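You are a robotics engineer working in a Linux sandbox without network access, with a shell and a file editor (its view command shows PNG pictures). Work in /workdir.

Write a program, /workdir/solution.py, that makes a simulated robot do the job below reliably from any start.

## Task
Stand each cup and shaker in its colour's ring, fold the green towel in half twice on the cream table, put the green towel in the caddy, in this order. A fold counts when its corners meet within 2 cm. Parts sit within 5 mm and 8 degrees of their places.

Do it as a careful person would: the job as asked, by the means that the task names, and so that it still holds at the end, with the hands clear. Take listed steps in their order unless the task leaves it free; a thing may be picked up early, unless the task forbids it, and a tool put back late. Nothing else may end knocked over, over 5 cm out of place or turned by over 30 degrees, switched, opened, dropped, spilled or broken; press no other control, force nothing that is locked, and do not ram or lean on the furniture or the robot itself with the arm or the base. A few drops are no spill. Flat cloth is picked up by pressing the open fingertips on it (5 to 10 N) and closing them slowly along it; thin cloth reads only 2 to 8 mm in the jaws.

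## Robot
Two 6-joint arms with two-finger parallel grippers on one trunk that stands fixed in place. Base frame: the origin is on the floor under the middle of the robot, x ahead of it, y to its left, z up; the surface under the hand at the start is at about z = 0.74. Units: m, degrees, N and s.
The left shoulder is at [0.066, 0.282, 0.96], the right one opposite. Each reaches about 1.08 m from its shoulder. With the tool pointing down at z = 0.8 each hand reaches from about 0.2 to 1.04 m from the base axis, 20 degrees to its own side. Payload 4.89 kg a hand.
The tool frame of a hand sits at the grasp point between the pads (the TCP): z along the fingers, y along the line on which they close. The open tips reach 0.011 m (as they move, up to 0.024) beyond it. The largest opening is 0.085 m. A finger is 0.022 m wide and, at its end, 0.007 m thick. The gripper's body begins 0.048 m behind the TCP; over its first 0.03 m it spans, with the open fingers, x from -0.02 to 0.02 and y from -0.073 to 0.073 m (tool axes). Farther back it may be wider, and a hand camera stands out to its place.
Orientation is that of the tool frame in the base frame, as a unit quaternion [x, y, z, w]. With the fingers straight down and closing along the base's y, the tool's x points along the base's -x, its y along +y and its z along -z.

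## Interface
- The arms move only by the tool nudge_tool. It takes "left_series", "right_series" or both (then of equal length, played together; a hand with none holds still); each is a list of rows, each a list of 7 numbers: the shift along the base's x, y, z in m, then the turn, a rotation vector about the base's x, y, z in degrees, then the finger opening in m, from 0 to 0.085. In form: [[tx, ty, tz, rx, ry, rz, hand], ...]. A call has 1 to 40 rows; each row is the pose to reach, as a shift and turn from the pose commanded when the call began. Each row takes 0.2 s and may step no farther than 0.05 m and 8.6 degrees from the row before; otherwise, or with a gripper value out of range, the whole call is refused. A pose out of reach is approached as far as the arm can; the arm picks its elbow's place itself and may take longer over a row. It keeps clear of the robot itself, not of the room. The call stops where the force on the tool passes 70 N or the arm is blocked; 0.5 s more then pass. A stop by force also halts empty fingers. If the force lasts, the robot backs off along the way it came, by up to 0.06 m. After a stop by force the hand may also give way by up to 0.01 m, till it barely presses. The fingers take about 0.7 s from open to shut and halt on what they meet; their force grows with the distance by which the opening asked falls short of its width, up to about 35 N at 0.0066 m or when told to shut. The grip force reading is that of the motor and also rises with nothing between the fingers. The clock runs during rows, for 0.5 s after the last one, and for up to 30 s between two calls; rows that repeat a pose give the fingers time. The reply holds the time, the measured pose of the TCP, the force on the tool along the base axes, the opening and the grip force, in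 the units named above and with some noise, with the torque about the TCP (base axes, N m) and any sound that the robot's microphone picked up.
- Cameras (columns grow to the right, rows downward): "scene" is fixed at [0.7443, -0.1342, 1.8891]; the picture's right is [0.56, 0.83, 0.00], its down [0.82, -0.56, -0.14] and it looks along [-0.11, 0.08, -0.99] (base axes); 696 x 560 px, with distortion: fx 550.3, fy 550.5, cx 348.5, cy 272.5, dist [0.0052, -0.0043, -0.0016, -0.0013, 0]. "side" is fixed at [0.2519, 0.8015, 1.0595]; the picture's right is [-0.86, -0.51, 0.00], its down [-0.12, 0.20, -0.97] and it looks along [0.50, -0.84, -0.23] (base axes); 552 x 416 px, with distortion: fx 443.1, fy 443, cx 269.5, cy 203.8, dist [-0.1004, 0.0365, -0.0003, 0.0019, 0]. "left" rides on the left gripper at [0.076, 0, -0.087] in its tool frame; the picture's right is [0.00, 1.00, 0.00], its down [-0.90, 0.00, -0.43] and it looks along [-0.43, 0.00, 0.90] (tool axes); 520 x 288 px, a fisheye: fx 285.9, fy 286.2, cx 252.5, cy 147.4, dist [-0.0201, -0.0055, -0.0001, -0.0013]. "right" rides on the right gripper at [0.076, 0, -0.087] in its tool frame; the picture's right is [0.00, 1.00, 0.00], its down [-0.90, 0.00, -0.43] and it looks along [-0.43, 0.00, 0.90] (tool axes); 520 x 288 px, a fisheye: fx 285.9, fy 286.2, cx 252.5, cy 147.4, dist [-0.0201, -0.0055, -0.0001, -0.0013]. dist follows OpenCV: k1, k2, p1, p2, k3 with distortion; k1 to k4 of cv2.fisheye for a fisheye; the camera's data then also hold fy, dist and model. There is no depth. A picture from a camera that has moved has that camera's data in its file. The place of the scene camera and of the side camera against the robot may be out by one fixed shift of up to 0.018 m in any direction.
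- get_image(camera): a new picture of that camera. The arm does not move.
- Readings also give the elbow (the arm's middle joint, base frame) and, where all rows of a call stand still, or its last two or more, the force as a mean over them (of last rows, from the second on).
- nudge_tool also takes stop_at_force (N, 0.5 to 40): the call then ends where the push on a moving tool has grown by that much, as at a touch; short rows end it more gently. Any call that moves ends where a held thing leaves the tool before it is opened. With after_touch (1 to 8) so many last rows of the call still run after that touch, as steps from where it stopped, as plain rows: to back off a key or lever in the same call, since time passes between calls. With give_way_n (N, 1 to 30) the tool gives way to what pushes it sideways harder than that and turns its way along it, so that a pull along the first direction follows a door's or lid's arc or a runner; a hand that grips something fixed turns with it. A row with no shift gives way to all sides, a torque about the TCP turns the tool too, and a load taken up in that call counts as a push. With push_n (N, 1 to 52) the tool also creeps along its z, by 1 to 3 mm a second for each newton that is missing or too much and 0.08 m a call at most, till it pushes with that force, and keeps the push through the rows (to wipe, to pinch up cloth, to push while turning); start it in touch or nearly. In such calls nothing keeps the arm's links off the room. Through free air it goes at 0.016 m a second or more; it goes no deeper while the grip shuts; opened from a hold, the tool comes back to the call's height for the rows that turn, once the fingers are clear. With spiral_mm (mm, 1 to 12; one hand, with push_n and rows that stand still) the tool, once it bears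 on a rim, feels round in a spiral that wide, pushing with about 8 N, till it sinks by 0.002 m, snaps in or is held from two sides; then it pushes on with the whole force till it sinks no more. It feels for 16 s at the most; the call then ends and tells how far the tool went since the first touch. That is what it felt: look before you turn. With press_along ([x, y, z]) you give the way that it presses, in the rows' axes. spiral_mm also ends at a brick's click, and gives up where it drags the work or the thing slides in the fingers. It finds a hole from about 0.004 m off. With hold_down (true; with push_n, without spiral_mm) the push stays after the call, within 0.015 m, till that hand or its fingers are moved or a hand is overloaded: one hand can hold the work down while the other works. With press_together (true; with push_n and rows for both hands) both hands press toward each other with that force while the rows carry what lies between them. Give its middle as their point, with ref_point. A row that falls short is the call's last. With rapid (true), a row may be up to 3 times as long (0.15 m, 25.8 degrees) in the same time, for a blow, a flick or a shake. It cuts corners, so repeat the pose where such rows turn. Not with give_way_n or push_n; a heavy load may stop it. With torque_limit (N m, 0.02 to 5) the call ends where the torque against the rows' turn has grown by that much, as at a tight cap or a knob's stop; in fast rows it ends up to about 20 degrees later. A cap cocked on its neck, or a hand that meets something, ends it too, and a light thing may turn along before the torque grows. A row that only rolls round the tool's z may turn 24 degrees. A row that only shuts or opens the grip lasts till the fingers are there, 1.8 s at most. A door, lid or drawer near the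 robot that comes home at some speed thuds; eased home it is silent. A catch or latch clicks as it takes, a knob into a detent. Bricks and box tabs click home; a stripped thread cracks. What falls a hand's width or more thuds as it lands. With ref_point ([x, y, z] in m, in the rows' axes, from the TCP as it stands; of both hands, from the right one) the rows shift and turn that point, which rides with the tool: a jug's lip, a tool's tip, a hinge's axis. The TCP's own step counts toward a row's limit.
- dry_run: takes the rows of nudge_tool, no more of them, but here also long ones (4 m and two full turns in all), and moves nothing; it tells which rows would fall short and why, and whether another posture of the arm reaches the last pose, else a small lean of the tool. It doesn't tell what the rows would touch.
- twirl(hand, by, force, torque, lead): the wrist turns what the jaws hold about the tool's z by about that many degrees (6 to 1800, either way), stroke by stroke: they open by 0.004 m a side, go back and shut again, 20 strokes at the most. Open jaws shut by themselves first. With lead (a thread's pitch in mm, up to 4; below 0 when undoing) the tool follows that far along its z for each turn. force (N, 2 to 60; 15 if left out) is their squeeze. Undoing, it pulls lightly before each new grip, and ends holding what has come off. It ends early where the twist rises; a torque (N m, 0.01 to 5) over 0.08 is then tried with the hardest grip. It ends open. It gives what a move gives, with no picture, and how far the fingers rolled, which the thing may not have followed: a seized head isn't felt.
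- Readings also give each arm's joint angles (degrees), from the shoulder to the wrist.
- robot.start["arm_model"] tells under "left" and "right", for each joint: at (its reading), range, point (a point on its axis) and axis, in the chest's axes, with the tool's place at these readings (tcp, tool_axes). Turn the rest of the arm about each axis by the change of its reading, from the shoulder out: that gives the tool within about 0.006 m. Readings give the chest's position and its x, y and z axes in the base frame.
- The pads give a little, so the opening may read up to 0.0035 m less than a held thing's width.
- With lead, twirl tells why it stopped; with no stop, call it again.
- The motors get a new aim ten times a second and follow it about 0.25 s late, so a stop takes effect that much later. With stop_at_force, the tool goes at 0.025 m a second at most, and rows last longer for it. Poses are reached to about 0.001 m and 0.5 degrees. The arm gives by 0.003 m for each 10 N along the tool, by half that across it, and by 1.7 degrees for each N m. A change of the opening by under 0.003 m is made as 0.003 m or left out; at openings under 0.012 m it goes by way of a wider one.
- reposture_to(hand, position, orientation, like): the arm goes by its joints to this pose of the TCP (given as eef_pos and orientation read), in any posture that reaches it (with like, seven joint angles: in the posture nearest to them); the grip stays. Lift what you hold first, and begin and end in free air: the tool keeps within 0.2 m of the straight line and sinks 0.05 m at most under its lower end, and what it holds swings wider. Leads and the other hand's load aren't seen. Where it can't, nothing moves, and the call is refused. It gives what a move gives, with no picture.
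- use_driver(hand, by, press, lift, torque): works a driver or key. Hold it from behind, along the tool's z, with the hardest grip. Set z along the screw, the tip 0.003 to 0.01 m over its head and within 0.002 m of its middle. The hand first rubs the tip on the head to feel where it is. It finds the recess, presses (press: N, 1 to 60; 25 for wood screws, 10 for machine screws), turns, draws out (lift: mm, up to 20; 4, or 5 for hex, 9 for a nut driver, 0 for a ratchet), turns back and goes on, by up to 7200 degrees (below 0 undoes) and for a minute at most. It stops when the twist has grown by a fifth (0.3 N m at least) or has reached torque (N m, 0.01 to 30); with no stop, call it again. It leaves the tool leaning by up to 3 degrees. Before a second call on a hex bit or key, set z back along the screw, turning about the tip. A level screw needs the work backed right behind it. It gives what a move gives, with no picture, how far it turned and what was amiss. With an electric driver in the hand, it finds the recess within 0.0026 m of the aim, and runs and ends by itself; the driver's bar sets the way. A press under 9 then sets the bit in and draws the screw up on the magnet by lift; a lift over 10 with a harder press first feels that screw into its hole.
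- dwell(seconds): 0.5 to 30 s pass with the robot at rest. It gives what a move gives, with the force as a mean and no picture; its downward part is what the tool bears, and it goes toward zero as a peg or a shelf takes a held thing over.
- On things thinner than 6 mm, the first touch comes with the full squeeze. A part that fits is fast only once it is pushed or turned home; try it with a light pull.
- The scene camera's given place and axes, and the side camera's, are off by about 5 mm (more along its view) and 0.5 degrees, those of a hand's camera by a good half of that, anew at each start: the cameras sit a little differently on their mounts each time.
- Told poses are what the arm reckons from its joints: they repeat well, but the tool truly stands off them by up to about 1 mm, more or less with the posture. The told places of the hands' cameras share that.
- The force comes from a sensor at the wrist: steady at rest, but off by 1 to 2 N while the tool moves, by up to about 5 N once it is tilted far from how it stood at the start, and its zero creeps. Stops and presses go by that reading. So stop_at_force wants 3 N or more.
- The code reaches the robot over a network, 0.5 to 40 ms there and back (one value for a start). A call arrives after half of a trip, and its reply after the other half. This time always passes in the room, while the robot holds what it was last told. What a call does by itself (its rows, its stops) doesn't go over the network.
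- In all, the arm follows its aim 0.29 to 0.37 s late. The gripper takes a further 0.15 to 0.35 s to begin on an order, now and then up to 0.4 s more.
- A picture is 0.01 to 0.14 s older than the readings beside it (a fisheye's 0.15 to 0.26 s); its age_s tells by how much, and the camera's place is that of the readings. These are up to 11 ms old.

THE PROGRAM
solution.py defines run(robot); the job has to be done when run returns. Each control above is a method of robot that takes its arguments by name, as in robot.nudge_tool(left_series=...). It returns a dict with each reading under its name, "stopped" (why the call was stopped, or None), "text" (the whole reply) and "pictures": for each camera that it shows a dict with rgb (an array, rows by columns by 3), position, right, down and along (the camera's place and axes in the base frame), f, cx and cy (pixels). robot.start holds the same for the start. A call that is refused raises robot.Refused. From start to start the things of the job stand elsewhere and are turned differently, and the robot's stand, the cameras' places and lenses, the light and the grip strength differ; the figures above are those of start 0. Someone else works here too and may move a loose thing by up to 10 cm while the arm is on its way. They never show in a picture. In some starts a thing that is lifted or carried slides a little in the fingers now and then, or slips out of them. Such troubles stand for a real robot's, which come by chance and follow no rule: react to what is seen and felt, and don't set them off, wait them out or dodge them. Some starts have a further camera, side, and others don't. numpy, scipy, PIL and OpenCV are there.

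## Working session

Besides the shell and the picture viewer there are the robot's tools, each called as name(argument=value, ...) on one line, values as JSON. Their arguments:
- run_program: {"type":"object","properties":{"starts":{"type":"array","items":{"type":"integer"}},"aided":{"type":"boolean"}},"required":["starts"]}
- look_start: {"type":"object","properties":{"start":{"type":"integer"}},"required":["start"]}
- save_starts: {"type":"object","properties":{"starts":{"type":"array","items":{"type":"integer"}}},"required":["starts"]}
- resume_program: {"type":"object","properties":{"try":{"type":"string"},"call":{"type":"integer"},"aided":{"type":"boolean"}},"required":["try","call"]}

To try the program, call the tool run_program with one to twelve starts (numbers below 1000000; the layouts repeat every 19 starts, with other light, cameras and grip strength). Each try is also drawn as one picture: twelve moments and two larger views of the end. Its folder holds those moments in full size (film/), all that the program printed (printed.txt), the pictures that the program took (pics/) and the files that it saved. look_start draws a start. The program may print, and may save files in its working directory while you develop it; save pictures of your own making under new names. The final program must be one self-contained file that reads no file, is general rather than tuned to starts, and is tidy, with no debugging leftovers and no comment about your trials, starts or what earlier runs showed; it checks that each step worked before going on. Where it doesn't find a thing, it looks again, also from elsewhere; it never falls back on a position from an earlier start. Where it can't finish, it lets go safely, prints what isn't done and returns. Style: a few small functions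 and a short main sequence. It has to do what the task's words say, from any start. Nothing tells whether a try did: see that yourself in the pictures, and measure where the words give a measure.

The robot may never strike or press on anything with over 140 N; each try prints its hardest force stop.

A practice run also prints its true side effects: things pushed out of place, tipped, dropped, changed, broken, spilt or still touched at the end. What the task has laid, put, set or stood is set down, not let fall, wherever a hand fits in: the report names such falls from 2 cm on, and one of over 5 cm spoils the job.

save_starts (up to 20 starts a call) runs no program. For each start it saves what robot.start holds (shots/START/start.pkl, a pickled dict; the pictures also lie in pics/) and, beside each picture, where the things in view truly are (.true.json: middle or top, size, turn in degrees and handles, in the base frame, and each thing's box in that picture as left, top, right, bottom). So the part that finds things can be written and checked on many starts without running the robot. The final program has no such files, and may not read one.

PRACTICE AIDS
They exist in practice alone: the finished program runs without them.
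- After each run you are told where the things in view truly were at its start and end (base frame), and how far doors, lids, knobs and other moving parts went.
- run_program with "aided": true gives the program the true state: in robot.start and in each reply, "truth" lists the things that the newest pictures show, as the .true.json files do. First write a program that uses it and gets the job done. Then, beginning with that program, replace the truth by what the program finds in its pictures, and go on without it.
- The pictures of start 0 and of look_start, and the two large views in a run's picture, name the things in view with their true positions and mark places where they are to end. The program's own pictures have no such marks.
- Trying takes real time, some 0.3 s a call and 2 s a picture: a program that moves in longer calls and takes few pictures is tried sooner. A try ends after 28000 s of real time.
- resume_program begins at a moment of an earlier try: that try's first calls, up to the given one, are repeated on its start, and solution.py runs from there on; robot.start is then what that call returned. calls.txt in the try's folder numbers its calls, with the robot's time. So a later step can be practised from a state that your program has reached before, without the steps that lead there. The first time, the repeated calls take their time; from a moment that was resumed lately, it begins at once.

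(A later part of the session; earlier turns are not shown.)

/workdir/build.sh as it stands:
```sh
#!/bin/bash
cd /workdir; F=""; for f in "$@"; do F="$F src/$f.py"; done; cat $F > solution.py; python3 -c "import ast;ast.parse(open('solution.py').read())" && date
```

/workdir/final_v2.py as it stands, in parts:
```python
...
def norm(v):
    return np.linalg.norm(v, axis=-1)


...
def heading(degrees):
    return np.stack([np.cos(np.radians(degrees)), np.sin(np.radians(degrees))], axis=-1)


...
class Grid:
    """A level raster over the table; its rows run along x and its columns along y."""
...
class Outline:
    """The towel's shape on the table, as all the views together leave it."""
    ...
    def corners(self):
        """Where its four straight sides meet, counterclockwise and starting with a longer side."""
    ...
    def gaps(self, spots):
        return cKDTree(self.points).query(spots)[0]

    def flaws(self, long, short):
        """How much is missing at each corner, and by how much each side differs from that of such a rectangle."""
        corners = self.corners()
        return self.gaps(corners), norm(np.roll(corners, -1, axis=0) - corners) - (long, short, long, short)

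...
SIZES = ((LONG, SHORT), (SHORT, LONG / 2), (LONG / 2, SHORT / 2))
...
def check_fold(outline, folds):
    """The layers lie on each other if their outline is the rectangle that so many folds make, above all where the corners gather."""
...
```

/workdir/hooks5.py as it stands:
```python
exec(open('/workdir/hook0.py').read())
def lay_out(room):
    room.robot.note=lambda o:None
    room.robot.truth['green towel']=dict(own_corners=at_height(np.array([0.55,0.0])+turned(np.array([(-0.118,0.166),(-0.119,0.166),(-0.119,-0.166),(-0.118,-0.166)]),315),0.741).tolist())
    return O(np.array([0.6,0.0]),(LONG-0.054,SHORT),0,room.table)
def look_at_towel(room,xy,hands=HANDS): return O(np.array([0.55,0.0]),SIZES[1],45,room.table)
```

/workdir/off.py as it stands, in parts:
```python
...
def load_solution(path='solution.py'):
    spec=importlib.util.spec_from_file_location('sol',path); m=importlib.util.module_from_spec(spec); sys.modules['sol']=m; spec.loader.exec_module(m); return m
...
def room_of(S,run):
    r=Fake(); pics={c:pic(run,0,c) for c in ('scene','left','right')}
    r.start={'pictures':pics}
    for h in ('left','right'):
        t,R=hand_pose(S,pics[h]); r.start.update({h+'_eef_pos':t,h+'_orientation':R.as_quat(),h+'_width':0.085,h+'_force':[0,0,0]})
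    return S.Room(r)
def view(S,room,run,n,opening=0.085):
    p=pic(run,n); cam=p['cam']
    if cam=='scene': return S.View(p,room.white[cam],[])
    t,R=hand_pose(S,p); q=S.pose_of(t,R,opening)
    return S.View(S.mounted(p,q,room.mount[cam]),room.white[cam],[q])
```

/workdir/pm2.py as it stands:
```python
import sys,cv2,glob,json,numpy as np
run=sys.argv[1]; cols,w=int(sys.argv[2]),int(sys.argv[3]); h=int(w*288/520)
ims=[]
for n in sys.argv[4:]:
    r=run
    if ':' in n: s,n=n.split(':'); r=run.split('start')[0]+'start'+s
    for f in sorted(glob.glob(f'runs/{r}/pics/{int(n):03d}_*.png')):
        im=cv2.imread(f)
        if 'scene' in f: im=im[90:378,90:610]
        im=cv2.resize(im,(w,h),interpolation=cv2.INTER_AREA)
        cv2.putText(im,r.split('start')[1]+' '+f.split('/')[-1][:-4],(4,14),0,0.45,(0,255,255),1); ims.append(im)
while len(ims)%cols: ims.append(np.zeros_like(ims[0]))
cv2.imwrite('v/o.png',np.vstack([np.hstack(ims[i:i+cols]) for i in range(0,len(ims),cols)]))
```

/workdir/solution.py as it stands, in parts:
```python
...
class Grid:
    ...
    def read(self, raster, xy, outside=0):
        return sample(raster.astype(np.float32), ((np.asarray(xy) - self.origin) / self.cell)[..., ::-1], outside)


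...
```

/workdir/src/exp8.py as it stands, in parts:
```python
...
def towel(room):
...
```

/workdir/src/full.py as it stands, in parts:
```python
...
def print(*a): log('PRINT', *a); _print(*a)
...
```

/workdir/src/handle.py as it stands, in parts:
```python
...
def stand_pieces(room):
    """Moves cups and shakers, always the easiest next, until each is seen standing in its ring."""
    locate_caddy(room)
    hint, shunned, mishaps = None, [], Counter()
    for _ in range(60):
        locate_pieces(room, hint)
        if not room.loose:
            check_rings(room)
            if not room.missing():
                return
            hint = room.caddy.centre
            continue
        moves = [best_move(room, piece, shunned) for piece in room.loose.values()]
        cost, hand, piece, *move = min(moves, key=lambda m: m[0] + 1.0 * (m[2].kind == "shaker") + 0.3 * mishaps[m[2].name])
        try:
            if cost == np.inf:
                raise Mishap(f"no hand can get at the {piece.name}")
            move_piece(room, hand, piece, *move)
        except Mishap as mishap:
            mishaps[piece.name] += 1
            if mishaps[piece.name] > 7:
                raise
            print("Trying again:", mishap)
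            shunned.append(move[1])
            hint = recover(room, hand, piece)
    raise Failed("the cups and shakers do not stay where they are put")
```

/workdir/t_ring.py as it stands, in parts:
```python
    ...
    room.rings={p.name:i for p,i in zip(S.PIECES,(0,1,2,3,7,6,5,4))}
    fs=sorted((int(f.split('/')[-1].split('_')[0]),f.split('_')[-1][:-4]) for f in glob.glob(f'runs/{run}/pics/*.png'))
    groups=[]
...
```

```bash
cd /workdir; cat off.py; for s in 203 209; do ls runs/038_start$s/pics | grep png | sed 's/.png//' | awk -F_ '$1>200' | tr '\n' ' '; echo; done; diff final_v1.py final_v2.py | head -150
```

```text
import json,cv2,numpy as np,glob,importlib.util,sys
def load_solution(path='solution.py'):
    spec=importlib.util.spec_from_file_location('sol',path); m=importlib.util.module_from_spec(spec); sys.modules['sol']=m; spec.loader.exec_module(m); return m
def pic(run,n,cam=None):
    f=glob.glob(f'runs/{run}/pics/{n:03d}_{cam or "*"}.png')[0]
    j=json.load(open(f[:-4]+'.json')); p={k:(np.array(v) if isinstance(v,list) else v) for k,v in j.items()}
    p['rgb']=cv2.imread(f)[:,:,::-1].copy(); p['cam']=f.split('_')[-1][:-4]; return p
def hand_pose(S,p,opening=0.085):
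    from scipy.spatial.transform import Rotation as Rot
    a,d,r=p['along'],p['down'],p['right']
    z=0.9*a-0.43*d; z/=np.linalg.norm(z); x=np.cross(r,z); x/=np.linalg.norm(x)
    R=Rot.from_matrix(np.column_stack([x,np.cross(z,x),z]))
    return p['position']-R.apply([0.076,0,-0.087]),R
class Fake:
    Refused=Exception
def room_of(S,run):
    r=Fake(); pics={c:pic(run,0,c) for c in ('scene','left','right')}
    r.start={'pictures':pics}
    for h in ('left','right'):
        t,R=hand_pose(S,pics[h]); r.start.update({h+'_eef_pos':t,h+'_orientation':R.as_quat(),h+'_width':0.085,h+'_force':[0,0,0]})
    return S.Room(r)
def view(S,room,run,n,opening=0.085):
    p=pic(run,n); cam=p['cam']
    if cam=='scene': return S.View(p,room.white[cam],[])
    t,R=hand_pose(S,p); q=S.pose_of(t,R,opening)
    return S.View(S.mounted(p,q,room.mount[cam]),room.white[cam],[q])
203_right 210_right 214_right 221_right 230_right 233_scene 236_right 239_right 242_right 246_right 249_scene 252_left 253_right 270_left 287_scene 293_right 313_left 314_right 334_left 335_right 352_left 353_right 370_left 371_right 374_scene 377_left 378_right 394_left 409_scene 414_right 434_left 435_right 454_left 455_right 475_left 476_right 493_left 494_right 510_left 511_right 514_scene 517_left 518_right 532_left 540_left 560_right 581_left 588_left 596_left 616_scene 621_right 639_left 640_right 658_left 659_right 680_left 681_right 697_left 698_right 714_left 715_right 719_scene 722_left 723_right 737_left 753_scene 758_right 777_left 778_right 797_left 798_right 815_left 816_right 832_left 833_right 853_left 854_right 870_left 871_right 888_left 889_right 892_scene 895_right 907_right 910_scene 913_right 916_right 919_right 922_right 
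207_right 210_right 219_right 228_right 232_left 240_left 247_left 251_right 259_right 266_right 269_right 278_right 285_right 288_right 296_right 303_right 306_scene 309_right 312_right 315_right 318_right 321_scene 324_left 325_right 340_right 356_scene 361_right 380_left 381_right 397_left 398_right 415_left 416_right 432_left 433_right 437_scene 440_left 441_right 456_right 470_scene 475_right 495_left 496_right 511_left 512_right 528_left 529_right 546_left 547_right 550_scene 553_left 554_right 568_right 589_left 610_right 624_scene 630_scene 636_scene 641_left 659_left 660_right 676_left 677_right 692_left 693_right 710_left 711_right 727_left 728_right 731_scene 734_left 735_right 750_right 757_right 764_right 779_scene 784_left 802_left 803_right 818_left 819_right 836_left 837_right 853_left 854_right 
34a35,38
> class Slip(Mishap):
>     """A hand has lost the towel."""
> 
> 
853c857
<         cost += 0.3 * (norm(poses[:, :3] - failed[:3]) < 0.02) * ((turns * rotation(failed).inv()).magnitude() < 0.5)
---
>         cost += (norm(poses[:, :3] - failed[:3]) < 0.02) * ((turns * rotation(failed).inv()).magnitude() < 0.5)
873a878
>         self.thin_grips = 0
1002c1007
< SEEN, SEEN_IN_RING = 0.17, 0.11
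---
> SEEN, SEEN_IN_RING, EMPTY_RING = 0.17, 0.11, 0.16
1184c1189
<         if seen_at(piece, views, room.others())[0] > SEEN_IN_RING:
---
>         if seen_at(piece, views, room.others())[0] > EMPTY_RING / len(views):
1325a1331
> TOP_LAYER_OPENING = 0.04
1368c1374
<     return edge_pinch(tip - 0.035 * across(inward), inward, 0.046, 0.004)
---
>     return edge_pinch(tip - 0.035 * across(inward), inward, TOP_LAYER_OPENING, 0.009)
1400c1406
<     ends = np.append(np.linspace(widest, 0.013, 5)[1:], 0)
---
>     ends = np.append(np.linspace(widest, 0.013, min(int(widest / 0.009), 5))[1:], 0)
1455c1461
<             raise Mishap("the towel slipped")
---
>             raise Slip("the towel slipped")
1569,1570c1575,1576
< def take_tail(room, hand):
<     """Trails the towel from this hand and pinches its far tip with the other; a short tail is trailed lower."""
---
> def take_tail(room, hand, doubled):
>     """Trails the towel from this hand and pinches its far tip with the other: only the top layer, if it hangs doubled."""
1580c1586,1587
<     pinch(room, {OTHER[hand]: corner_pinch(outline, tip).suited(OTHER[hand], 90 * SIDE[hand])})
---
>     grip = corner_pinch(outline, tip).suited(OTHER[hand], 90 * SIDE[hand])
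>     pinch(room, {OTHER[hand]: replace(grip, opening=TOP_LAYER_OPENING) if doubled or tail < 0.27 else grip})
1586,1587c1593,1594
<     for _ in range(4):
<         take_tail(room, hand)
---
>     for turn in range(5):
>         take_tail(room, hand, turn > 1)
1659c1666,1667
<     pinch_a_tip(room, find_towel(room))
---
>     if not holding(room):
>         pinch_a_tip(room, find_towel(room))
1692c1700
< FOLD_OPENINGS = (0.048, 0.053)
---
> FOLD_OPENINGS = (0.048, 0.051)
1694,1695c1702,1703
< FOLD_GAPS = (0.016, 0.0115)
< FOLD_EXCESS = (0.016, 0.012)
---
> TWO_LAYERS = 0.0031
> LAST_ATTEMPT_S = 1500
1710c1718,1721
<     """Lifts the towel, folded that often so far, by the ends of its halving line, and trails both halves onto the table."""
---
>     """Lifts the towel, folded that often so far, by the ends of its halving line, and trails both halves onto the table.
> 
>     If the jaws catch only one of two layers, they take a wider bite the next time.
>     """
1712c1723,1724
<     pinch(room, {h: edge_pinch(spots[h], spots[OTHER[h]] - spots[h], FOLD_OPENINGS[folds], FOLD_INSETS[folds]) for h in HANDS})
---
>     opening = FOLD_OPENINGS[folds] + folds * 0.004 * min(room.thin_grips, 2)
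>     pinch(room, {h: edge_pinch(spots[h], spots[OTHER[h]] - spots[h], opening, FOLD_INSETS[folds]) for h in HANDS})
1713a1726,1727
>     if folds and room.width("left") < TWO_LAYERS:
>         room.thin_grips += 1
1723,1724c1737,1738
< def check_fold(outline, folds, leeway):
<     """The layers lie on each other if their common outline is the rectangle that so many folds make."""
---
> def check_fold(outline, folds):
>     """The layers lie on each other if their outline is the rectangle that so many folds make, above all where the corners gather."""
1726c1740,1742
<     if max(gaps.max() - FOLD_GAPS[folds - 1], errors.max() - FOLD_EXCESS[folds - 1], -errors.min() - 0.016) > leeway:
---
>     near, far = (max(outline.corners(), key=lambda corner: corner @ heading(way)) for way in (135, 45))
>     staggered = folds == 2 and (outline.gaps(near) > 0.0115 or norm(far - near) > SHORT / 2 + 0.0125)
>     if staggered or gaps.max() > 0.02 or errors.max() > 0.015 or errors.min() < -0.018:
1765c1781,1782
<     for attempt in range(6):
---
>     deadline = max(LAST_ATTEMPT_S, room.reply["t"] + 600)
>     while room.reply["t"] < deadline:
1770c1787
<                 check_fold(outline, folds + 1, 0.0005 * attempt)
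---
>                 check_fold(outline, folds + 1)
1778c1795,1796
<             let_go_of_towel(room)
---
>             if room.folded or not isinstance(mishap, Slip):
>                 let_go_of_towel(room)
```

```bash
cd /workdir; cat > t_38.py <<'E'
from off import *
from multiprocessing import Pool
S=load_solution('final_v2.py')
def job(s):
    run=f'038_start{s}'; room=room_of(S,run); out=[]
    fs=sorted((int(f.split('/')[-1].split('_')[0]),f.split('_')[-1][:-4]) for f in glob.glob(f'runs/{run}/pics/*.png'))
    for i,(n,c) in enumerate(fs):
        if c=='left' and n>150 and (n+1,'right') in fs and fs[i-1][1]!='scene':
            try:
                vs=[view(S,room,run,n),view(S,room,run,n+1)]; o=S.Outline(vs,room.table)
            except Exception as e: continue
            a=o.area/S.LONG/S.SHORT
            if a>0.62: continue
            k=1 if a>0.42 else 2
            g,e=o.flaws(*S.SIZES[k])
            try: S.check_fold(o,k); ok='ok'
            except S.Mishap: ok='NO'
            near,far=(max(o.corners(),key=lambda q:q@S.heading(w)) for w in (135,45))
            txt=f'{s} {n} f{k} {ok} a{a:.2f} {np.round(g*1000)} {np.round(e*1000)} near {1000*o.gaps(near):.0f} open {1000*(S.norm(far-near)-S.SHORT/2):.0f}'
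            im=None
            if k==2:
                G=S.Grid(o.centre,(0.13,0.15),0.001)
                im=G.view(vs[0].picture,vs[0].picture['rgb'],0.744)[:,:,::-1][::-1,::-1].copy()
                cv2.putText(im,f'{s} {n} {ok}',(4,14),0,0.5,(0,0,255),1)
            out.append((txt,im))
    return out
with Pool(5) as p: R=sum(p.map(job,[202,203,205,206,207,208,209,210,211]),[])
for t,_ in R: print(t)
ims=[im for _,im in R if im is not None]
while len(ims)%6: ims.append(ims[0]*0)
cv2.imwrite('v/o.png',np.vstack([np.hstack(ims[i:i+6]) for i in range(0,len(ims),6)]))
E
timeout 150 python3 t_38.py
```

```text
202 448 f1 ok a0.51 [8. 4. 1. 1.] [ 6. -2.  6.  5.] near 4 open 172
202 466 f2 ok a0.26 [4. 5. 4. 3.] [-3.  8.  1.  8.] near 4 open 8
203 352 f1 ok a0.50 [5. 7. 2. 1.] [ 5. -4.  3. -3.] near 7 open 172
203 370 f2 NO a0.32 [115.  16.  10.   9.] [ 23.  28.   4. 117.] near 115 open 117
203 493 f1 ok a0.50 [6. 4. 1. 2.] [10. -2.  3. -3.] near 4 open 176
203 510 f2 NO a0.25 [12.  4.  4.  7.] [-5.  5. -4.  9.] near 12 open 9
203 697 f1 ok a0.51 [3. 9. 3. 9.] [9. 5. 5. 1.] near 9 open 175
203 714 f2 NO a0.36 [16.  6. 36. 89.] [ 58.  42. 106.  45.] near 16 open 45
203 870 f1 ok a0.52 [ 4.  6.  4. 11.] [9. 7. 6. 2.] near 6 open 175
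203 888 f2 ok a0.26 [8. 6. 7. 7.] [ 0.  6.  5. 10.] near 8 open 10
205 386 f1 ok a0.50 [3. 6. 3. 3.] [ 5. -2.  9. -4.] near 6 open 171
205 404 f2 NO a0.33 [52. 56. 10.  3.] [37. 69. -2. 48.] near 52 open 48
205 465 f1 NO a0.59 [ 1. 10.  8. 18.] [ 75.  -1. 120. -43.] near 10 open 241
205 538 f1 ok a0.50 [5. 7. 2. 0.] [ 7. -5.  7. -6.] near 7 open 173
205 555 f2 ok a0.26 [ 8. 11. 10.  4.] [4. 8. 3. 4.] near 8 open 4
206 432 f1 ok a0.51 [2. 8. 3. 5.] [1. 5. 3. 1.] near 8 open 247
206 450 f2 NO a0.33 [70. 55.  6.  3.] [47. 68. -7. 66.] near 70 open 66
206 563 f1 ok a0.50 [6. 5. 2. 3.] [ 5. -3.  3. -3.] near 5 open 171
206 580 f2 NO a0.30 [36. 67. 16.  5.] [20. 76.  2. 33.] near 36 open 33
206 648 f1 NO a0.61 [ 1. 27. 18.  1.] [ 31.  89.  63. -64.] near 27 open 198
206 699 f1 ok a0.51 [5. 9. 3. 5.] [8. 2. 1. 4.] near 9 open 175
206 717 f2 NO a0.35 [59. 83.  7.  7.] [ 64. 101.  -7.  63.] near 59 open 63
206 857 f1 ok a0.51 [ 7. 11.  2.  7.] [6. 5. 3. 1.] near 11 open 172
206 874 f2 NO a0.35 [18.  6. 44. 89.] [22. 49. 84. 52.] near 18 open 52
207 512 f2 NO a0.40 [ 87. 105.  28.   5.] [312. 272.  78. -79.] near 105 open 382
207 537 f1 NO a0.54 [40.  1. 14. 36.] [ 61.  -3. 100. -40.] near 1 open 228
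207 556 f1 NO a0.52 [ 8.  7. 12. 35.] [ 41. -40. 105.   1.] near 8 open 71
207 732 f1 ok a0.49 [5. 4. 3. 1.] [10. -7.  3. -9.] near 4 open 177
207 749 f2 ok a0.25 [9. 8. 5. 2.] [ -2.   7. -12.   8.] near 9 open 8
208 465 f1 ok a0.51 [5. 9. 8. 7.] [9. 2. 5. 4.] near 9 open 176
208 483 f2 NO a0.29 [75.  3.  4.  7.] [19.  8. -5. 75.] near 75 open 75
208 616 f1 NO a0.50 [13.  9. 11.  3.] [ 12.   6.   8. -21.] near 9 open 179
208 885 f1 ok a0.51 [10.  8.  1.  7.] [13.  2.  5.  3.] near 8 open 180
208 901 f2 NO a0.27 [12. 11.  2.  9.] [ 7.  6.  0. 16.] near 12 open 16
209 415 f1 ok a0.51 [2. 4. 3. 1.] [ 6.  2.  6. -1.] near 4 open 172
209 432 f2 NO a0.35 [45. 67. 13.  7.] [71. 97.  1. 49.] near 45 open 49
209 528 f1 ok a0.51 [8. 2. 2. 6.] [11. -1.  5. -1.] near 2 open 177
209 546 f2 NO a0.32 [111.  28.   3.  14.] [ 35.  34.  -5. 126.] near 111 open 126
209 710 f1 ok a0.51 [6. 7. 2. 6.] [12. -3.  6.  1.] near 7 open 178
209 727 f2 NO a0.34 [21. 18. 35. 63.] [33. 49. 50. 21.] near 21 open 21
209 836 f1 ok a0.49 [5. 0. 4. 2.] [ 2. -8.  8. -7.] near 0 open 168
209 853 f2 ok a0.25 [11.  6.  4.  4.] [  1.   4. -12.   4.] near 11 open 4
210 424 f1 ok a0.51 [4. 9. 4. 6.] [4. 2. 4. 3.] near 9 open 170
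210 442 f2 NO a0.26 [ 7. 22.  3.  8.] [17.  4. -5. 11.] near 7 open 11
210 554 f1 ok a0.50 [5. 4. 2. 4.] [ 4. -4.  4. -2.] near 4 open 170
210 573 f2 ok a0.25 [10.  2.  7.  8.] [-6.  4. -6.  3.] near 10 open 3
211 330 f1 ok a0.51 [6. 6. 4. 7.] [6. 2. 6. 3.] near 6 open 172
211 348 f2 NO a0.30 [91. 12.  4.  3.] [ 31.  19. -11. 100.] near 91 open 100
211 430 f1 NO a0.48 [24.  5. 35.  6.] [-161.  153.   82.   15.] near 5 open 5
211 453 f1 NO a0.45 [ 1. 13.  0. 59.] [-132.   42.   70.    4.] near 1 open 73
211 549 f1 ok a0.51 [5. 5. 2. 4.] [4. 1. 7. 3.] near 5 open 171
211 566 f2 NO a0.33 [53. 47.  1.  7.] [42. 60. -9. 54.] near 53 open 54
211 640 f2 NO a0.30 [ 1. 19.  6.  8.] [119. -81. 101. -14.] near 19 open 189
211 658 f2 NO a0.36 [37.  1. 27. 27.] [ 46.  84. 235. -32.] near 37 open -32
211 806 f1 ok a0.50 [6. 7. 5. 2.] [10. -3.  7. -5.] near 7 open 176
211 823 f2 ok a0.26 [8. 5. 7. 8.] [-12.   8.   5.   8.] near 8 open 8
```

View /workdir/v/o.png

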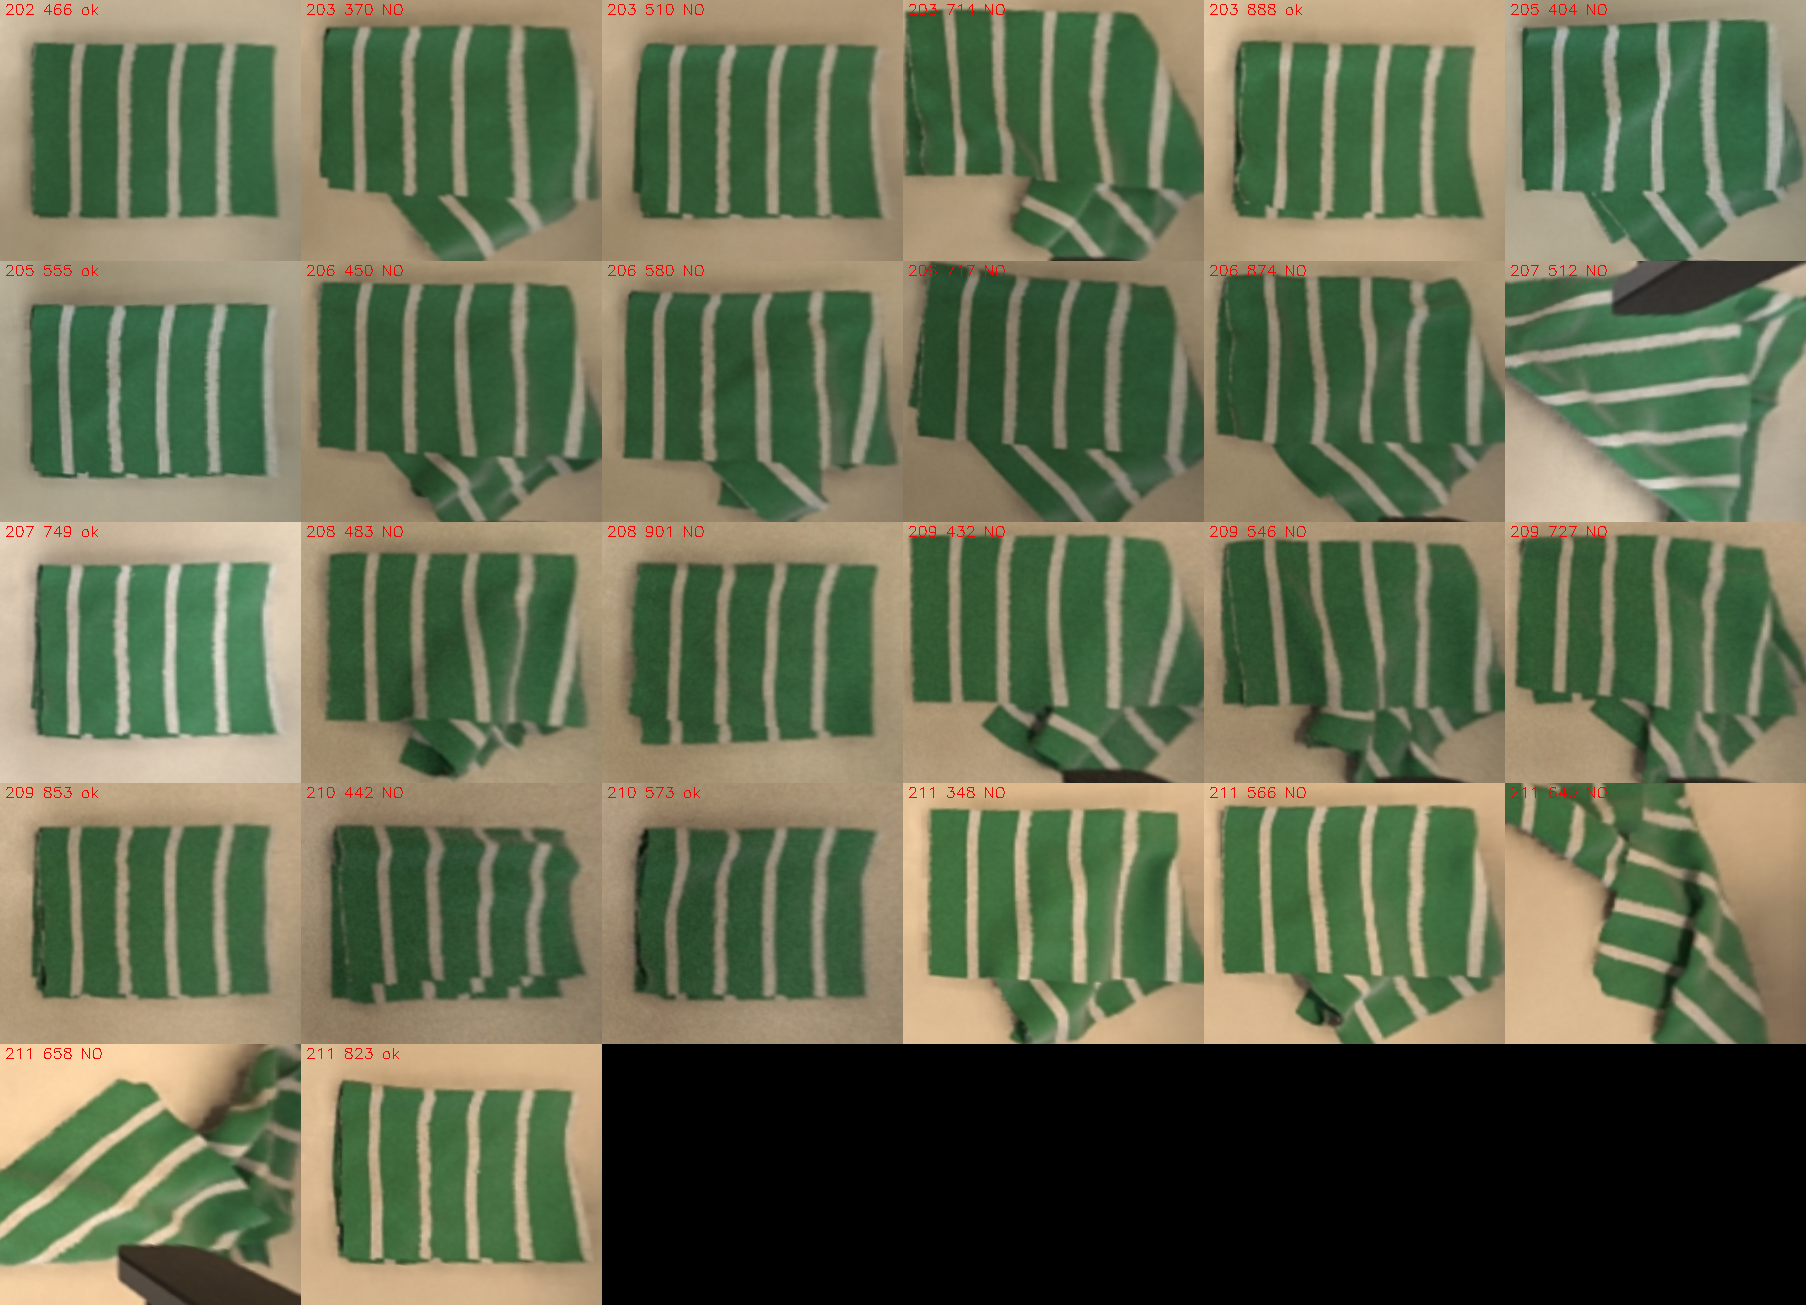

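```bash
cd /workdir; ls runs/038_start204/pics | grep png | sed 's/.png//' | awk -F_ '$1>330' | tr '\n' ' '; python3 pm2.py 038_start204 3 520 $(ls runs/038_start204/pics | grep png | grep -v 'scene\|side' | sed 's/_.*//' | awk '$1>400{print $1+0}' | tail -9); python3 - <<'E'
import numpy as np, itertools
C={202:[[0.634,-0.368,0.756],[0.621,-0.371,0.75],[0.623,-0.365,0.749],[0.636,-0.359,0.75]],
203:[[0.667,-0.463,0.747],[0.661,-0.47,0.747],[0.658,-0.474,0.755],[0.676,-0.477,0.764]],
205:[[0.519,-0.47,0.748],[0.523,-0.463,0.747],[0.525,-0.474,0.755],[0.516,-0.477,0.753]],
207:[[0.526,-0.379,0.751],[0.545,-0.373,0.747],[0.535,-0.39,0.76],[0.526,-0.392,0.751]],
210:[[0.552,-0.328,0.749],[0.561,-0.327,0.747],[0.561,-0.331,0.763],[0.568,-0.348,0.754]],
211:[[0.525,-0.414,0.747],[0.559,-0.404,0.747],[0.531,-0.422,0.754],[0.523,-0.425,0.755]]}
for s,c in C.items():
    c=np.array(c); print(s,[round(1e3*np.linalg.norm(a-b)) for a,b in itertools.combinations(c,2)])
E
sed -n '/^class Piece/,/^def seen_at/p' solution.py | head -130; sed -n '/^def grasps/,/^# ---/p' solution.py
```

```text
332_right 341_scene 344_right 347_right 350_right 353_right 356_right 360_right 363_right 366_right 374_scene 377_right 380_right 383_right 386_right 389_right 392_right 396_right 399_right 407_scene 410_right 413_right 416_right 419_right 422_right 425_right 429_right 432_right 440_scene 443_right 446_right 449_right 452_right 455_right 458_right 461_right 465_right 473_scene 476_right 479_right 482_right 485_right 488_right 491_right 494_right 498_right 506_scene 509_right 512_right 515_right 518_right 521_right 524_right 527_right 530_right 539_right 546_right 550_right 557_right 565_right 202 [15, 13, 11, 6, 19, 14]
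203 [9, 16, 24, 9, 24, 20]
205 [8, 10, 9, 14, 17, 10]
207 [20, 17, 13, 24, 27, 13]
210 [9, 17, 26, 16, 23, 20]
211 [35, 12, 14, 34, 42, 9]
class Piece:
    """A cup or shaker with its axis from foot to top and its foot sunk that far in a ring; centre and axis may be arrays of guesses."""
    colour: str
    kind: str
    centre: np.ndarray = None
    axis: np.ndarray = None
    sunk: float = 0.0

    @property
    def name(self):
        return f"{self.colour} {self.kind}"

    @property
    def profile(self):
        """Its circles: how far along the axis from the centre, and their radii."""
        return np.maximum(PROFILES[self.kind], PROFILES[self.kind][0] + (self.sunk, -1))

    @property
    def radius(self):
        return self.profile[:, 1].max()

    @property
    def tilt(self):
        return np.degrees(np.arccos(np.clip(self.axis[2], -1, 1)))

    def resting(self, xy, axis=UP, floor=TABLE_Z):
        """The piece with that axis and its lowest point on the floor."""
        along, radius = self.profile.T
        drop = (norm(axis[..., None, :2]) * radius - axis[..., 2:] * along).max(axis=-1)
        return replace(self, centre=at_height(xy, floor + drop), axis=axis)

    def settled(self):
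        """The fitted pose made upright or level, and set on the table, where it nearly is."""
        axis = {0: UP, 6: self.lying(bearing(self.axis)), 12: -UP}.get(round(self.tilt / 15), self.axis)
        floor = self.centre[2] - self.resting(self.centre, axis, 0.0).centre[2]
        return self.resting(self.centre, axis, floor if floor > TABLE_Z + 0.002 else TABLE_Z)

    def lying(self, direction):
        """Its axis when it lies on its side."""
        rise, widening = self.profile[1] - self.profile[0]
        return unit(at_height(heading(direction), widening / rise))

    def frame(self):
        side = unit(np.cross(UP, self.axis) + (0, 1e-6, 0))
        return Rot.from_matrix(np.column_stack([np.cross(side, self.axis), side, self.axis]))

    def moved(self, shift, turn=(0.0, 0.0, 0.0)):
        return replace(self, centre=self.centre + shift, axis=Rot.from_rotvec(turn).apply(self.axis))

    def cloud(self):
        along, angle = np.meshgrid(np.linspace(*self.profile[[0, -1], 0], 12), np.arange(0, 360, 15))
        rings = np.interp(along, *self.profile.T)[..., None] * heading(angle)
        return self.centre + self.frame().apply(at_height(rings, along).reshape(-1, 3))

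    def seen_from(self, view):
        """The camera's height along the axis and distance from it, and the axes toward and across it."""
        to_camera = view.picture["position"] - self.centre
        height = dot(to_camera, self.axis)[..., None]
        out = to_camera - height * self.axis
        return height, norm(out)[..., None] + 1e-6, unit(out), np.cross(self.axis, unit(out))

    def pixels(self, view, local):
        """Pixels of points given as (toward the camera, across, along the axis)."""
        axes = np.stack([*self.seen_from(view)[2:], self.axis], axis=-2)
        return project(view.picture, self.centre[..., None, None, :] + local @ axes[..., None, :, :])

    def outlines(self, view, count=28):
        """Its circles and its two sides as curves of pixels, and which of their points face the camera."""
        height, distance = self.seen_from(view)[:2]
        along, radius = self.profile.T
        around = heading((np.arange(count) + 0.5) * 360 / count)
        limit = (radius[:-1] + (height - along[:-1]) * np.diff(radius) / np.diff(along)) / distance
        limits = np.concatenate([np.where(height < along[0], -2, 2), limit, np.where(height > along[-1], -2, 2)], axis=-1)
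        circles = at_height(radius[:, None, None] * around, along[:, None])
        t = np.linspace(0.05, 0.95, count)
        turn = heading(np.degrees(np.arccos(np.clip(limit[..., :1], -1, 1))) * [-1, 1])[..., None, :]
        sides = at_height(np.interp(t, (0, 1), radius[:2])[:, None] * turn, np.interp(t, (0, 1), along[:2]))
        curves = np.concatenate([np.broadcast_to(circles, sides.shape[:-3] + circles.shape), sides], axis=-3)
        shown = around[:, 0] > np.minimum(limits[..., :-1], limits[..., 1:])[..., None]
        shown[..., 0, :] &= not self.sunk
        has_sides = np.broadcast_to(abs(limit[..., :1, None]) < 0.8, sides.shape[:-1])
        return self.pixels(view, curves), np.concatenate([shown, has_sides], axis=-2)

    def colour_match(self, views):
        """From 0 to 1, how well the colours inside its outline agree with the views."""
        along, side = np.meshgrid(np.linspace(self.sunk - 0.028, 0.028, 6), np.array([-0.6, 0, 0.6]) * self.profile[0, 1])
        sums = 0
        for view in views:
            height, distance = (v[..., None] for v in self.seen_from(view)[:2])
            pixels = self.pixels(view, np.stack([0 * along, side, along], axis=-1))
            surface = along + (height - along) * np.minimum(self.radius / distance, 1)
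            capped = (surface > self.profile[1, 0]) & (self.kind == "shaker")
            clear, like = sample(view.clear, pixels), sample(view.likeness(self.colour), pixels)
            metal = np.maximum(sample(view.likeness("white"), pixels), 0.6 * (1 - like))
            sums = sums + np.sum([like * clear * ~capped, clear * ~capped, metal * clear * capped, clear * capped], axis=(-1, -2))
        return (sums[0] + 0.6) / (sums[1] + 2) * (0.5 + 0.5 * (sums[2] + 1) / (sums[3] + 1))

    def edge_match(self, views, soft=False):
        """About 0 to 1, how well its circles and both its sides follow edges in the views."""
        total = length = 0
        for view in views:
            curves, shown = self.outlines(view, 14 if soft else 28)
            steps = np.gradient(curves, axis=-2)
            weight = shown * sample(view.clear, curves) * np.minimum(norm(steps), 20)
            total = total + (edge_strength(view, curves, across(unit(steps)), soft) * weight).sum(axis=-1)
            length = length + weight.sum(axis=-1)
        parts = np.maximum(total, 0) / (length + 8)
        return (parts ** 0.5 * length).sum(axis=-1) ** 2 / (length.sum(axis=-1) + 40) ** 2

    def match(self, views, soft=False):
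        return self.edge_match(views, soft) * np.sqrt(0.02 + self.colour_match(views))

    def fitted(self, views, shift, turn, reaches=(6, 4, 2, 2)):
        """The piece moved onto the edges in the views, by about these rows of shifts and turns."""
        def place(x):
            return self.moved(x[:len(shift)] @ shift, x[len(shift):] @ turn)
        return place(align(lambda x, view: place(x).outlines(view), views, np.ones(len(shift) + len(turn)), reaches)[0])


PIECES = ([Piece(colour, "cup") for colour in ("red", "yellow", "blue", "orange")]
          + [Piece(colour, "shaker") for colour in ("purple", "green", "black", "white")])


def overhead(grid, views, image, z):
    """The mean over the views of image(view), as seen from above at height z."""
    total, clear = (sum(grid.view(view.picture, f(view), z) for view in views) for f in (image, lambda view: view.clear))
    return total / (clear + 0.1)


def disc(radius):
def grasps(hand, piece, slack, table, clouds, shunned=()):
    """For each pitch of the tool against the piece's axis: the best pose round that axis and its cost."""
    angles = np.stack(np.meshgrid(SPINS, PITCHES), axis=-1).reshape(-1, 2)
    turns = piece.frame() * Rot.from_euler("ZY", angles, degrees=True) * DOWN
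    width = 2 * piece.radius
    spots = piece.centre + 0.009 * piece.axis - (tip_reach(width) - 0.008) * turns.apply(UP)
    poses = pose_of(spots, turns, min(width + slack, FULL_OPEN), facing(hand, piece.centre))
    cost = np.full(len(poses), 10 * IMPOSSIBLE)
    fit = norm(poses[:, 3:5]) < 61
    q = poses[fit]
    stages = (q, opened(q, width), raised(q, 0.03), (q + hover(q)) / 2, hover(q), over(q), over(hover(q)))
    if fit.any():
        cost[fit] = np.max([risk(hand, stage, table, clouds) for stage in stages], axis=0)
        cost[fit] += (norm(q[:, 3:5]) / 110) ** 2 + (abs(q[:, 5] - facing(hand, piece.centre)) / 500) ** 2
    for failed in shunned:
        cost += (norm(poses[:, :3] - failed[:3]) < 0.02) * ((turns * rotation(failed).inv()).magnitude() < 0.5)
    best = np.arange(len(PITCHES)) * len(SPINS) + cost.reshape(len(PITCHES), -1).argmin(axis=1)
    return poses[best], cost[best]


# ---------------------------------------------------------------- what is where
```

View /workdir/v/o.png

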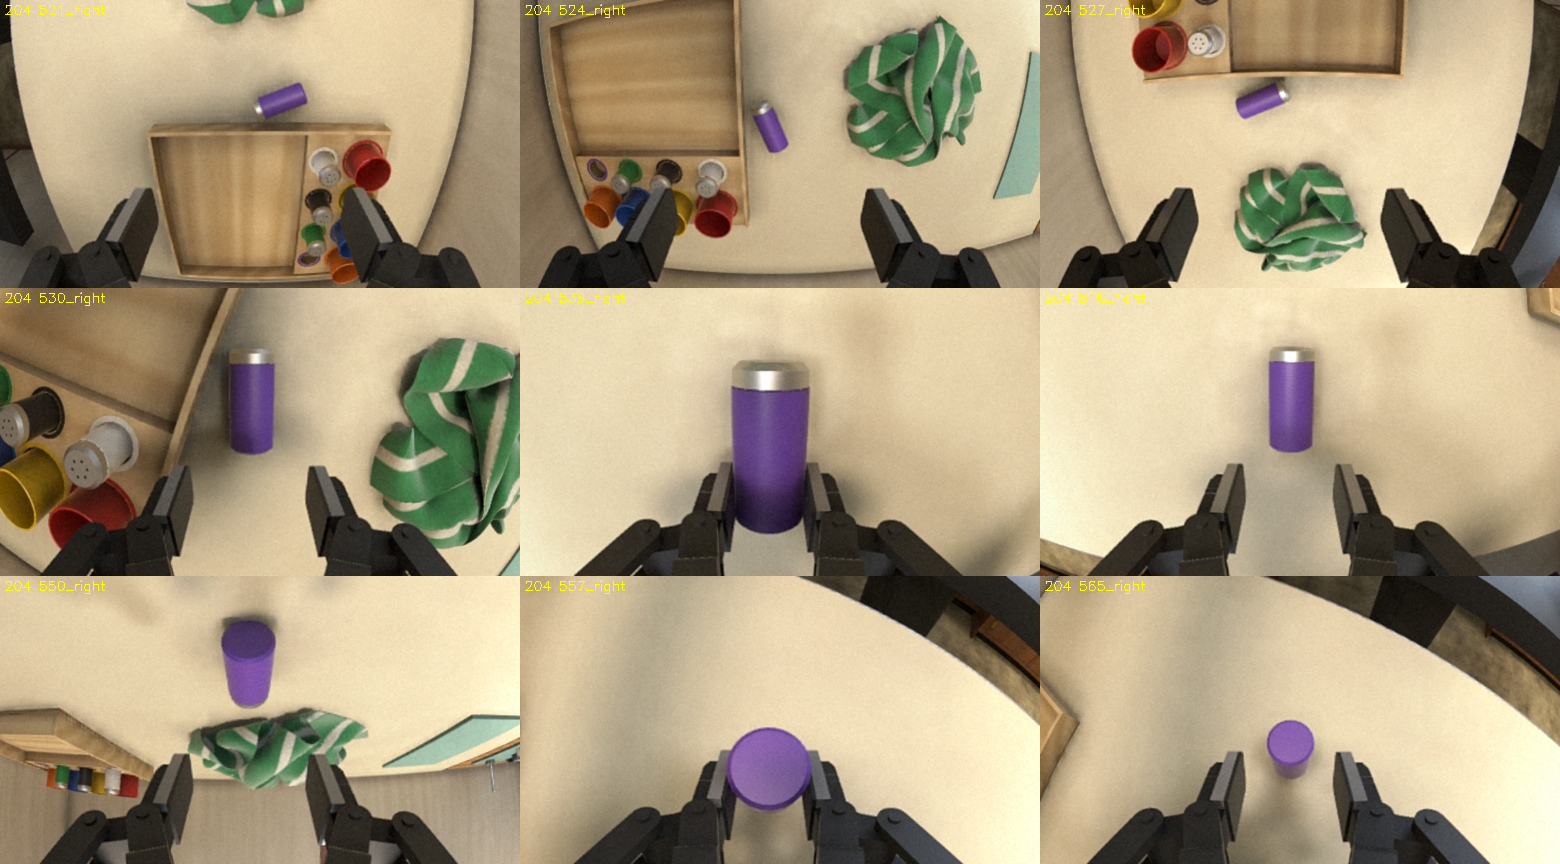

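```bash
cd /workdir; sed -n '/^def seen_at/,/^# ---/p' solution.py; sed -n '/^def locate_pieces/,/^# ---/p' solution.py; python3 pm2.py 038_start204 3 520 360 363 366 399 432 465 498 530 539; sed -n '345,362p' runs/038_start204/calls.txt | tr '\n' ';'
```

```text
def seen_at(piece, views, others):
    """The score and pose of the piece near where it is expected, in those parts of the views that the others do not hide."""
    def ahead(view):
        distance = norm(piece.centre - view.picture["position"])
        return [other.cloud() for other in others if norm(other.centre - view.picture["position"]) < distance]
    return refitted(piece, [view.without(ahead(view)) for view in views])


def mouth_first(cup, views):
    """The lying cup, turned end for end if the views show its dark hollow at the foot or none at the top."""
    vote, rings = 0.0, np.array([0.01, 0.017, 0.023, 0.0268])[:, None, None] * heading(np.arange(0, 360, 15))
    for view in views:
        height, distance = np.ravel(cup.seen_from(view)[:2])
        pixels = cup.pixels(view, at_height(rings, np.sign(height) * 0.035))
        light = sample(view.colour, pixels)[..., 2]
        in_view = ramp((abs(height) - 0.035) / distance, 0.15, 0.6) * sample(view.clear, pixels).mean() ** 4
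        vote += np.sign(height) * in_view * np.clip(np.median(light[3]) - np.quantile(light[:3], 0.2) - 0.4, -0.2, 0.3)
    return cup if vote > -0.03 else replace(cup, axis=cup.axis * (-1, -1, 1))


def find_piece(piece, views, grid, others):
    """The score and pose of the piece's best fit to the views on that grid."""
    views = [view.without([other.cloud() for other in others]) for view in views]
    towel = towel_mask(grid, views, TABLE_Z + 0.015)
    cue = "outlined" if piece.colour == "white" else piece.colour
    spots = likely_spots(cue, views, grid, ~towel, 4) + likely_spots(cue, views, grid, towel, 3)
    spots += likely_spots("outlined", views, grid, ~towel, 8)[4 * (cue == "outlined"):] * (piece.kind == "shaker")

    def ranked(found):
        crowded = any(norm(found[1].centre - other.centre) < 0.028 for other in others)
        on_towel = piece.colour in ("green", "white", "black") and grid.read(towel, found[1].centre[:2]) > 0.5
        return found[0] * (0.0 if crowded else 0.65 if on_towel else 1.0)

    rough = sorted((found for spot in spots for found in rough_poses(piece, views, spot)), key=ranked, reverse=True)
    again = [found for _, guess in rough[:4] for found in rough_poses(piece, views, guess.centre[:2])]
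    fits = [refitted(guess, views) for _, guess in rough[:4] + sorted(again, key=ranked, reverse=True)[:5]]
    fits += [refitted(replace(fit, axis=fit.axis * (-1, -1, 1)), views) for _, fit in fits if fit.tilt > 60]
    score, best = max([(0.0, piece)] + [(ranked(found), found[1]) for found in fits], key=lambda found: found[0])
    return score, mouth_first(best, views) if score and best.kind == "cup" and best.tilt > 60 else best


# ---------------------------------------------------------------- the caddy
def locate_pieces(room, hint):
    """Looks until it is known where every cup and shaker is."""
    visited = []
    for spot in search_spots(room, hint) if room.missing() else ():
        if any(norm(spot - other) < 0.06 for other in visited):
            continue
        visited.append(spot)
        views = look_around(room, spot)
        low, high = np.maximum(spot - 0.25, room.table - TABLE_HALF), np.minimum(spot + 0.25, room.table + TABLE_HALF)
        for piece in room.missing() if views else ():
            score, found = find_piece(piece, views, Grid((low + high) / 2, (high - low) / 2, 0.005), room.others())
            if score > 0.25:
                room.note(found)
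        if not room.missing():
            return
    if room.missing():
        raise Failed("not found: " + ", ".join(piece.name for piece in room.missing()))


# ---------------------------------------------------------------- moving cups and shakers
345 646.9 s nudge_tool;346 648.0 s dwell;347 648.0 s get_image;348 652.4 s nudge_tool;349 653.5 s dwell;350 653.5 s get_image;351 657.9 s nudge_tool;352 659.0 s dwell;353 659.0 s get_image;354 664.9 s nudge_tool;355 665.9 s dwell;356 665.9 s get_image;357 666.8 s nudge_tool;358 669.3 s nudge_tool;359 670.1 s nudge_tool;360 671.1 s nudge_tool;361 672.0 s nudge_tool;362 675.2 s nudge_tool;
```

View /workdir/v/o.png

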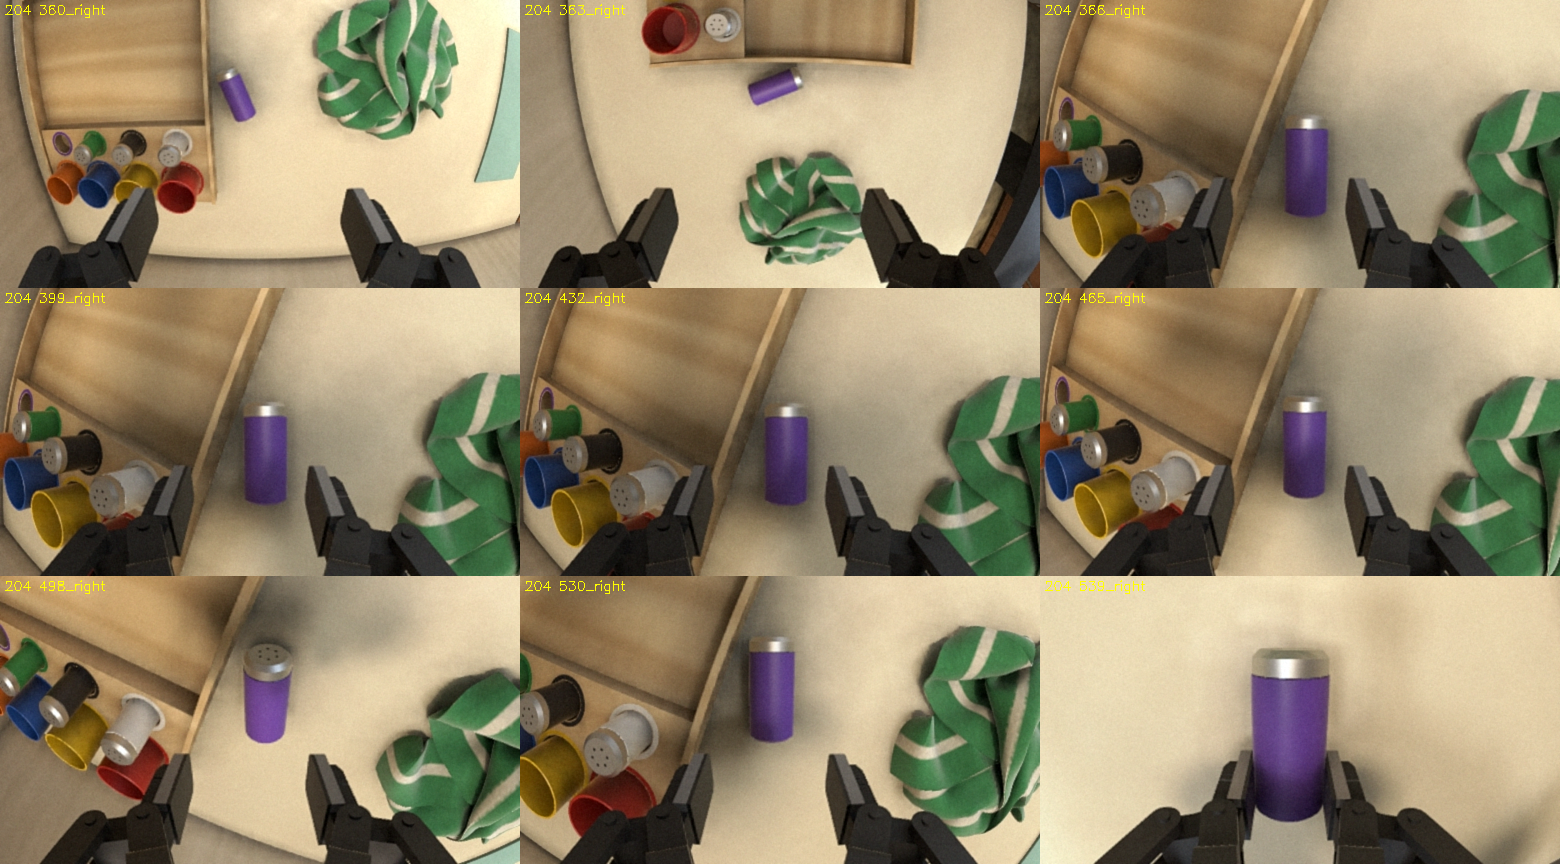

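```bash
cd /workdir; python3 - <<'E'
def edit(f,*pairs):
    s=open(f).read()
    for a,b in pairs:
        assert s.count(a)==1,a
        s=s.replace(a,b)
    open(f,'w').write(s)
edit('src/towel.py',('FOLD_OPENINGS = (0.048, 0.051)','FOLD_OPENINGS = (0.048, 0.053)'),('folds * 0.004 * min','folds * 0.003 * min'),('LAST_ATTEMPT_S = 1500','LAST_ATTEMPT_S = 3600'))
edit('src/handle.py',('mishaps[piece.name] > 7','mishaps[piece.name] > 11'))
E
./build.sh core vision pieces caddy move plan room handle cloth towel main dev full only exp20 >/dev/null; timeout 100 python3 t_fake.py 3 "$(cat hooks5.py)" 2>&1 | tail -3 | cut -c1-160
./build.sh core vision pieces caddy move plan room handle cloth towel main; diff final_v2.py solution.py; python3 -c "import solution; print(solution.run)"; grep -c "truth\|START\|open(" solution.py; tail -16 solution.py; cp solution.py final_v3.py
```

```text
Trying again: the towel's corners do not meet
Stopped: the towel could not be folded and stowed
Not done: the red cup is not in its ring; the yellow cup is not in its ring; the blue cup is not in its ring; the orange cup is not in its ring; the purple shak
1224c1224
<             if mishaps[piece.name] > 7:
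---
>             if mishaps[piece.name] > 11:
1700c1700
< FOLD_OPENINGS = (0.048, 0.051)
---
> FOLD_OPENINGS = (0.048, 0.053)
1703c1703
< LAST_ATTEMPT_S = 1500
---
> LAST_ATTEMPT_S = 3600
1723c1723
<     opening = FOLD_OPENINGS[folds] + folds * 0.004 * min(room.thin_grips, 2)
---
>     opening = FOLD_OPENINGS[folds] + folds * 0.003 * min(room.thin_grips, 2)
<function run at 0x7f9117971580>
0

# ---------------------------------------------------------------- the job

def run(robot):
    room = Room(robot)
    try:
        stand_pieces(room)
        put_towel_away(room)
        check_rings(room)
    except (Failed, Mishap) as trouble:
        print("Stopped:", trouble)
    let_go_of_towel(room)
    room.park(*HANDS)
    undone = [f"the {piece.name} is not in its ring" for piece in PIECES if piece.name not in room.placed]
    undone += [] if room.stowed else ["the towel is not folded and in the caddy"]
    print("Not done: " + "; ".join(undone) if undone else "Done.")
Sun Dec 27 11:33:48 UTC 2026
```

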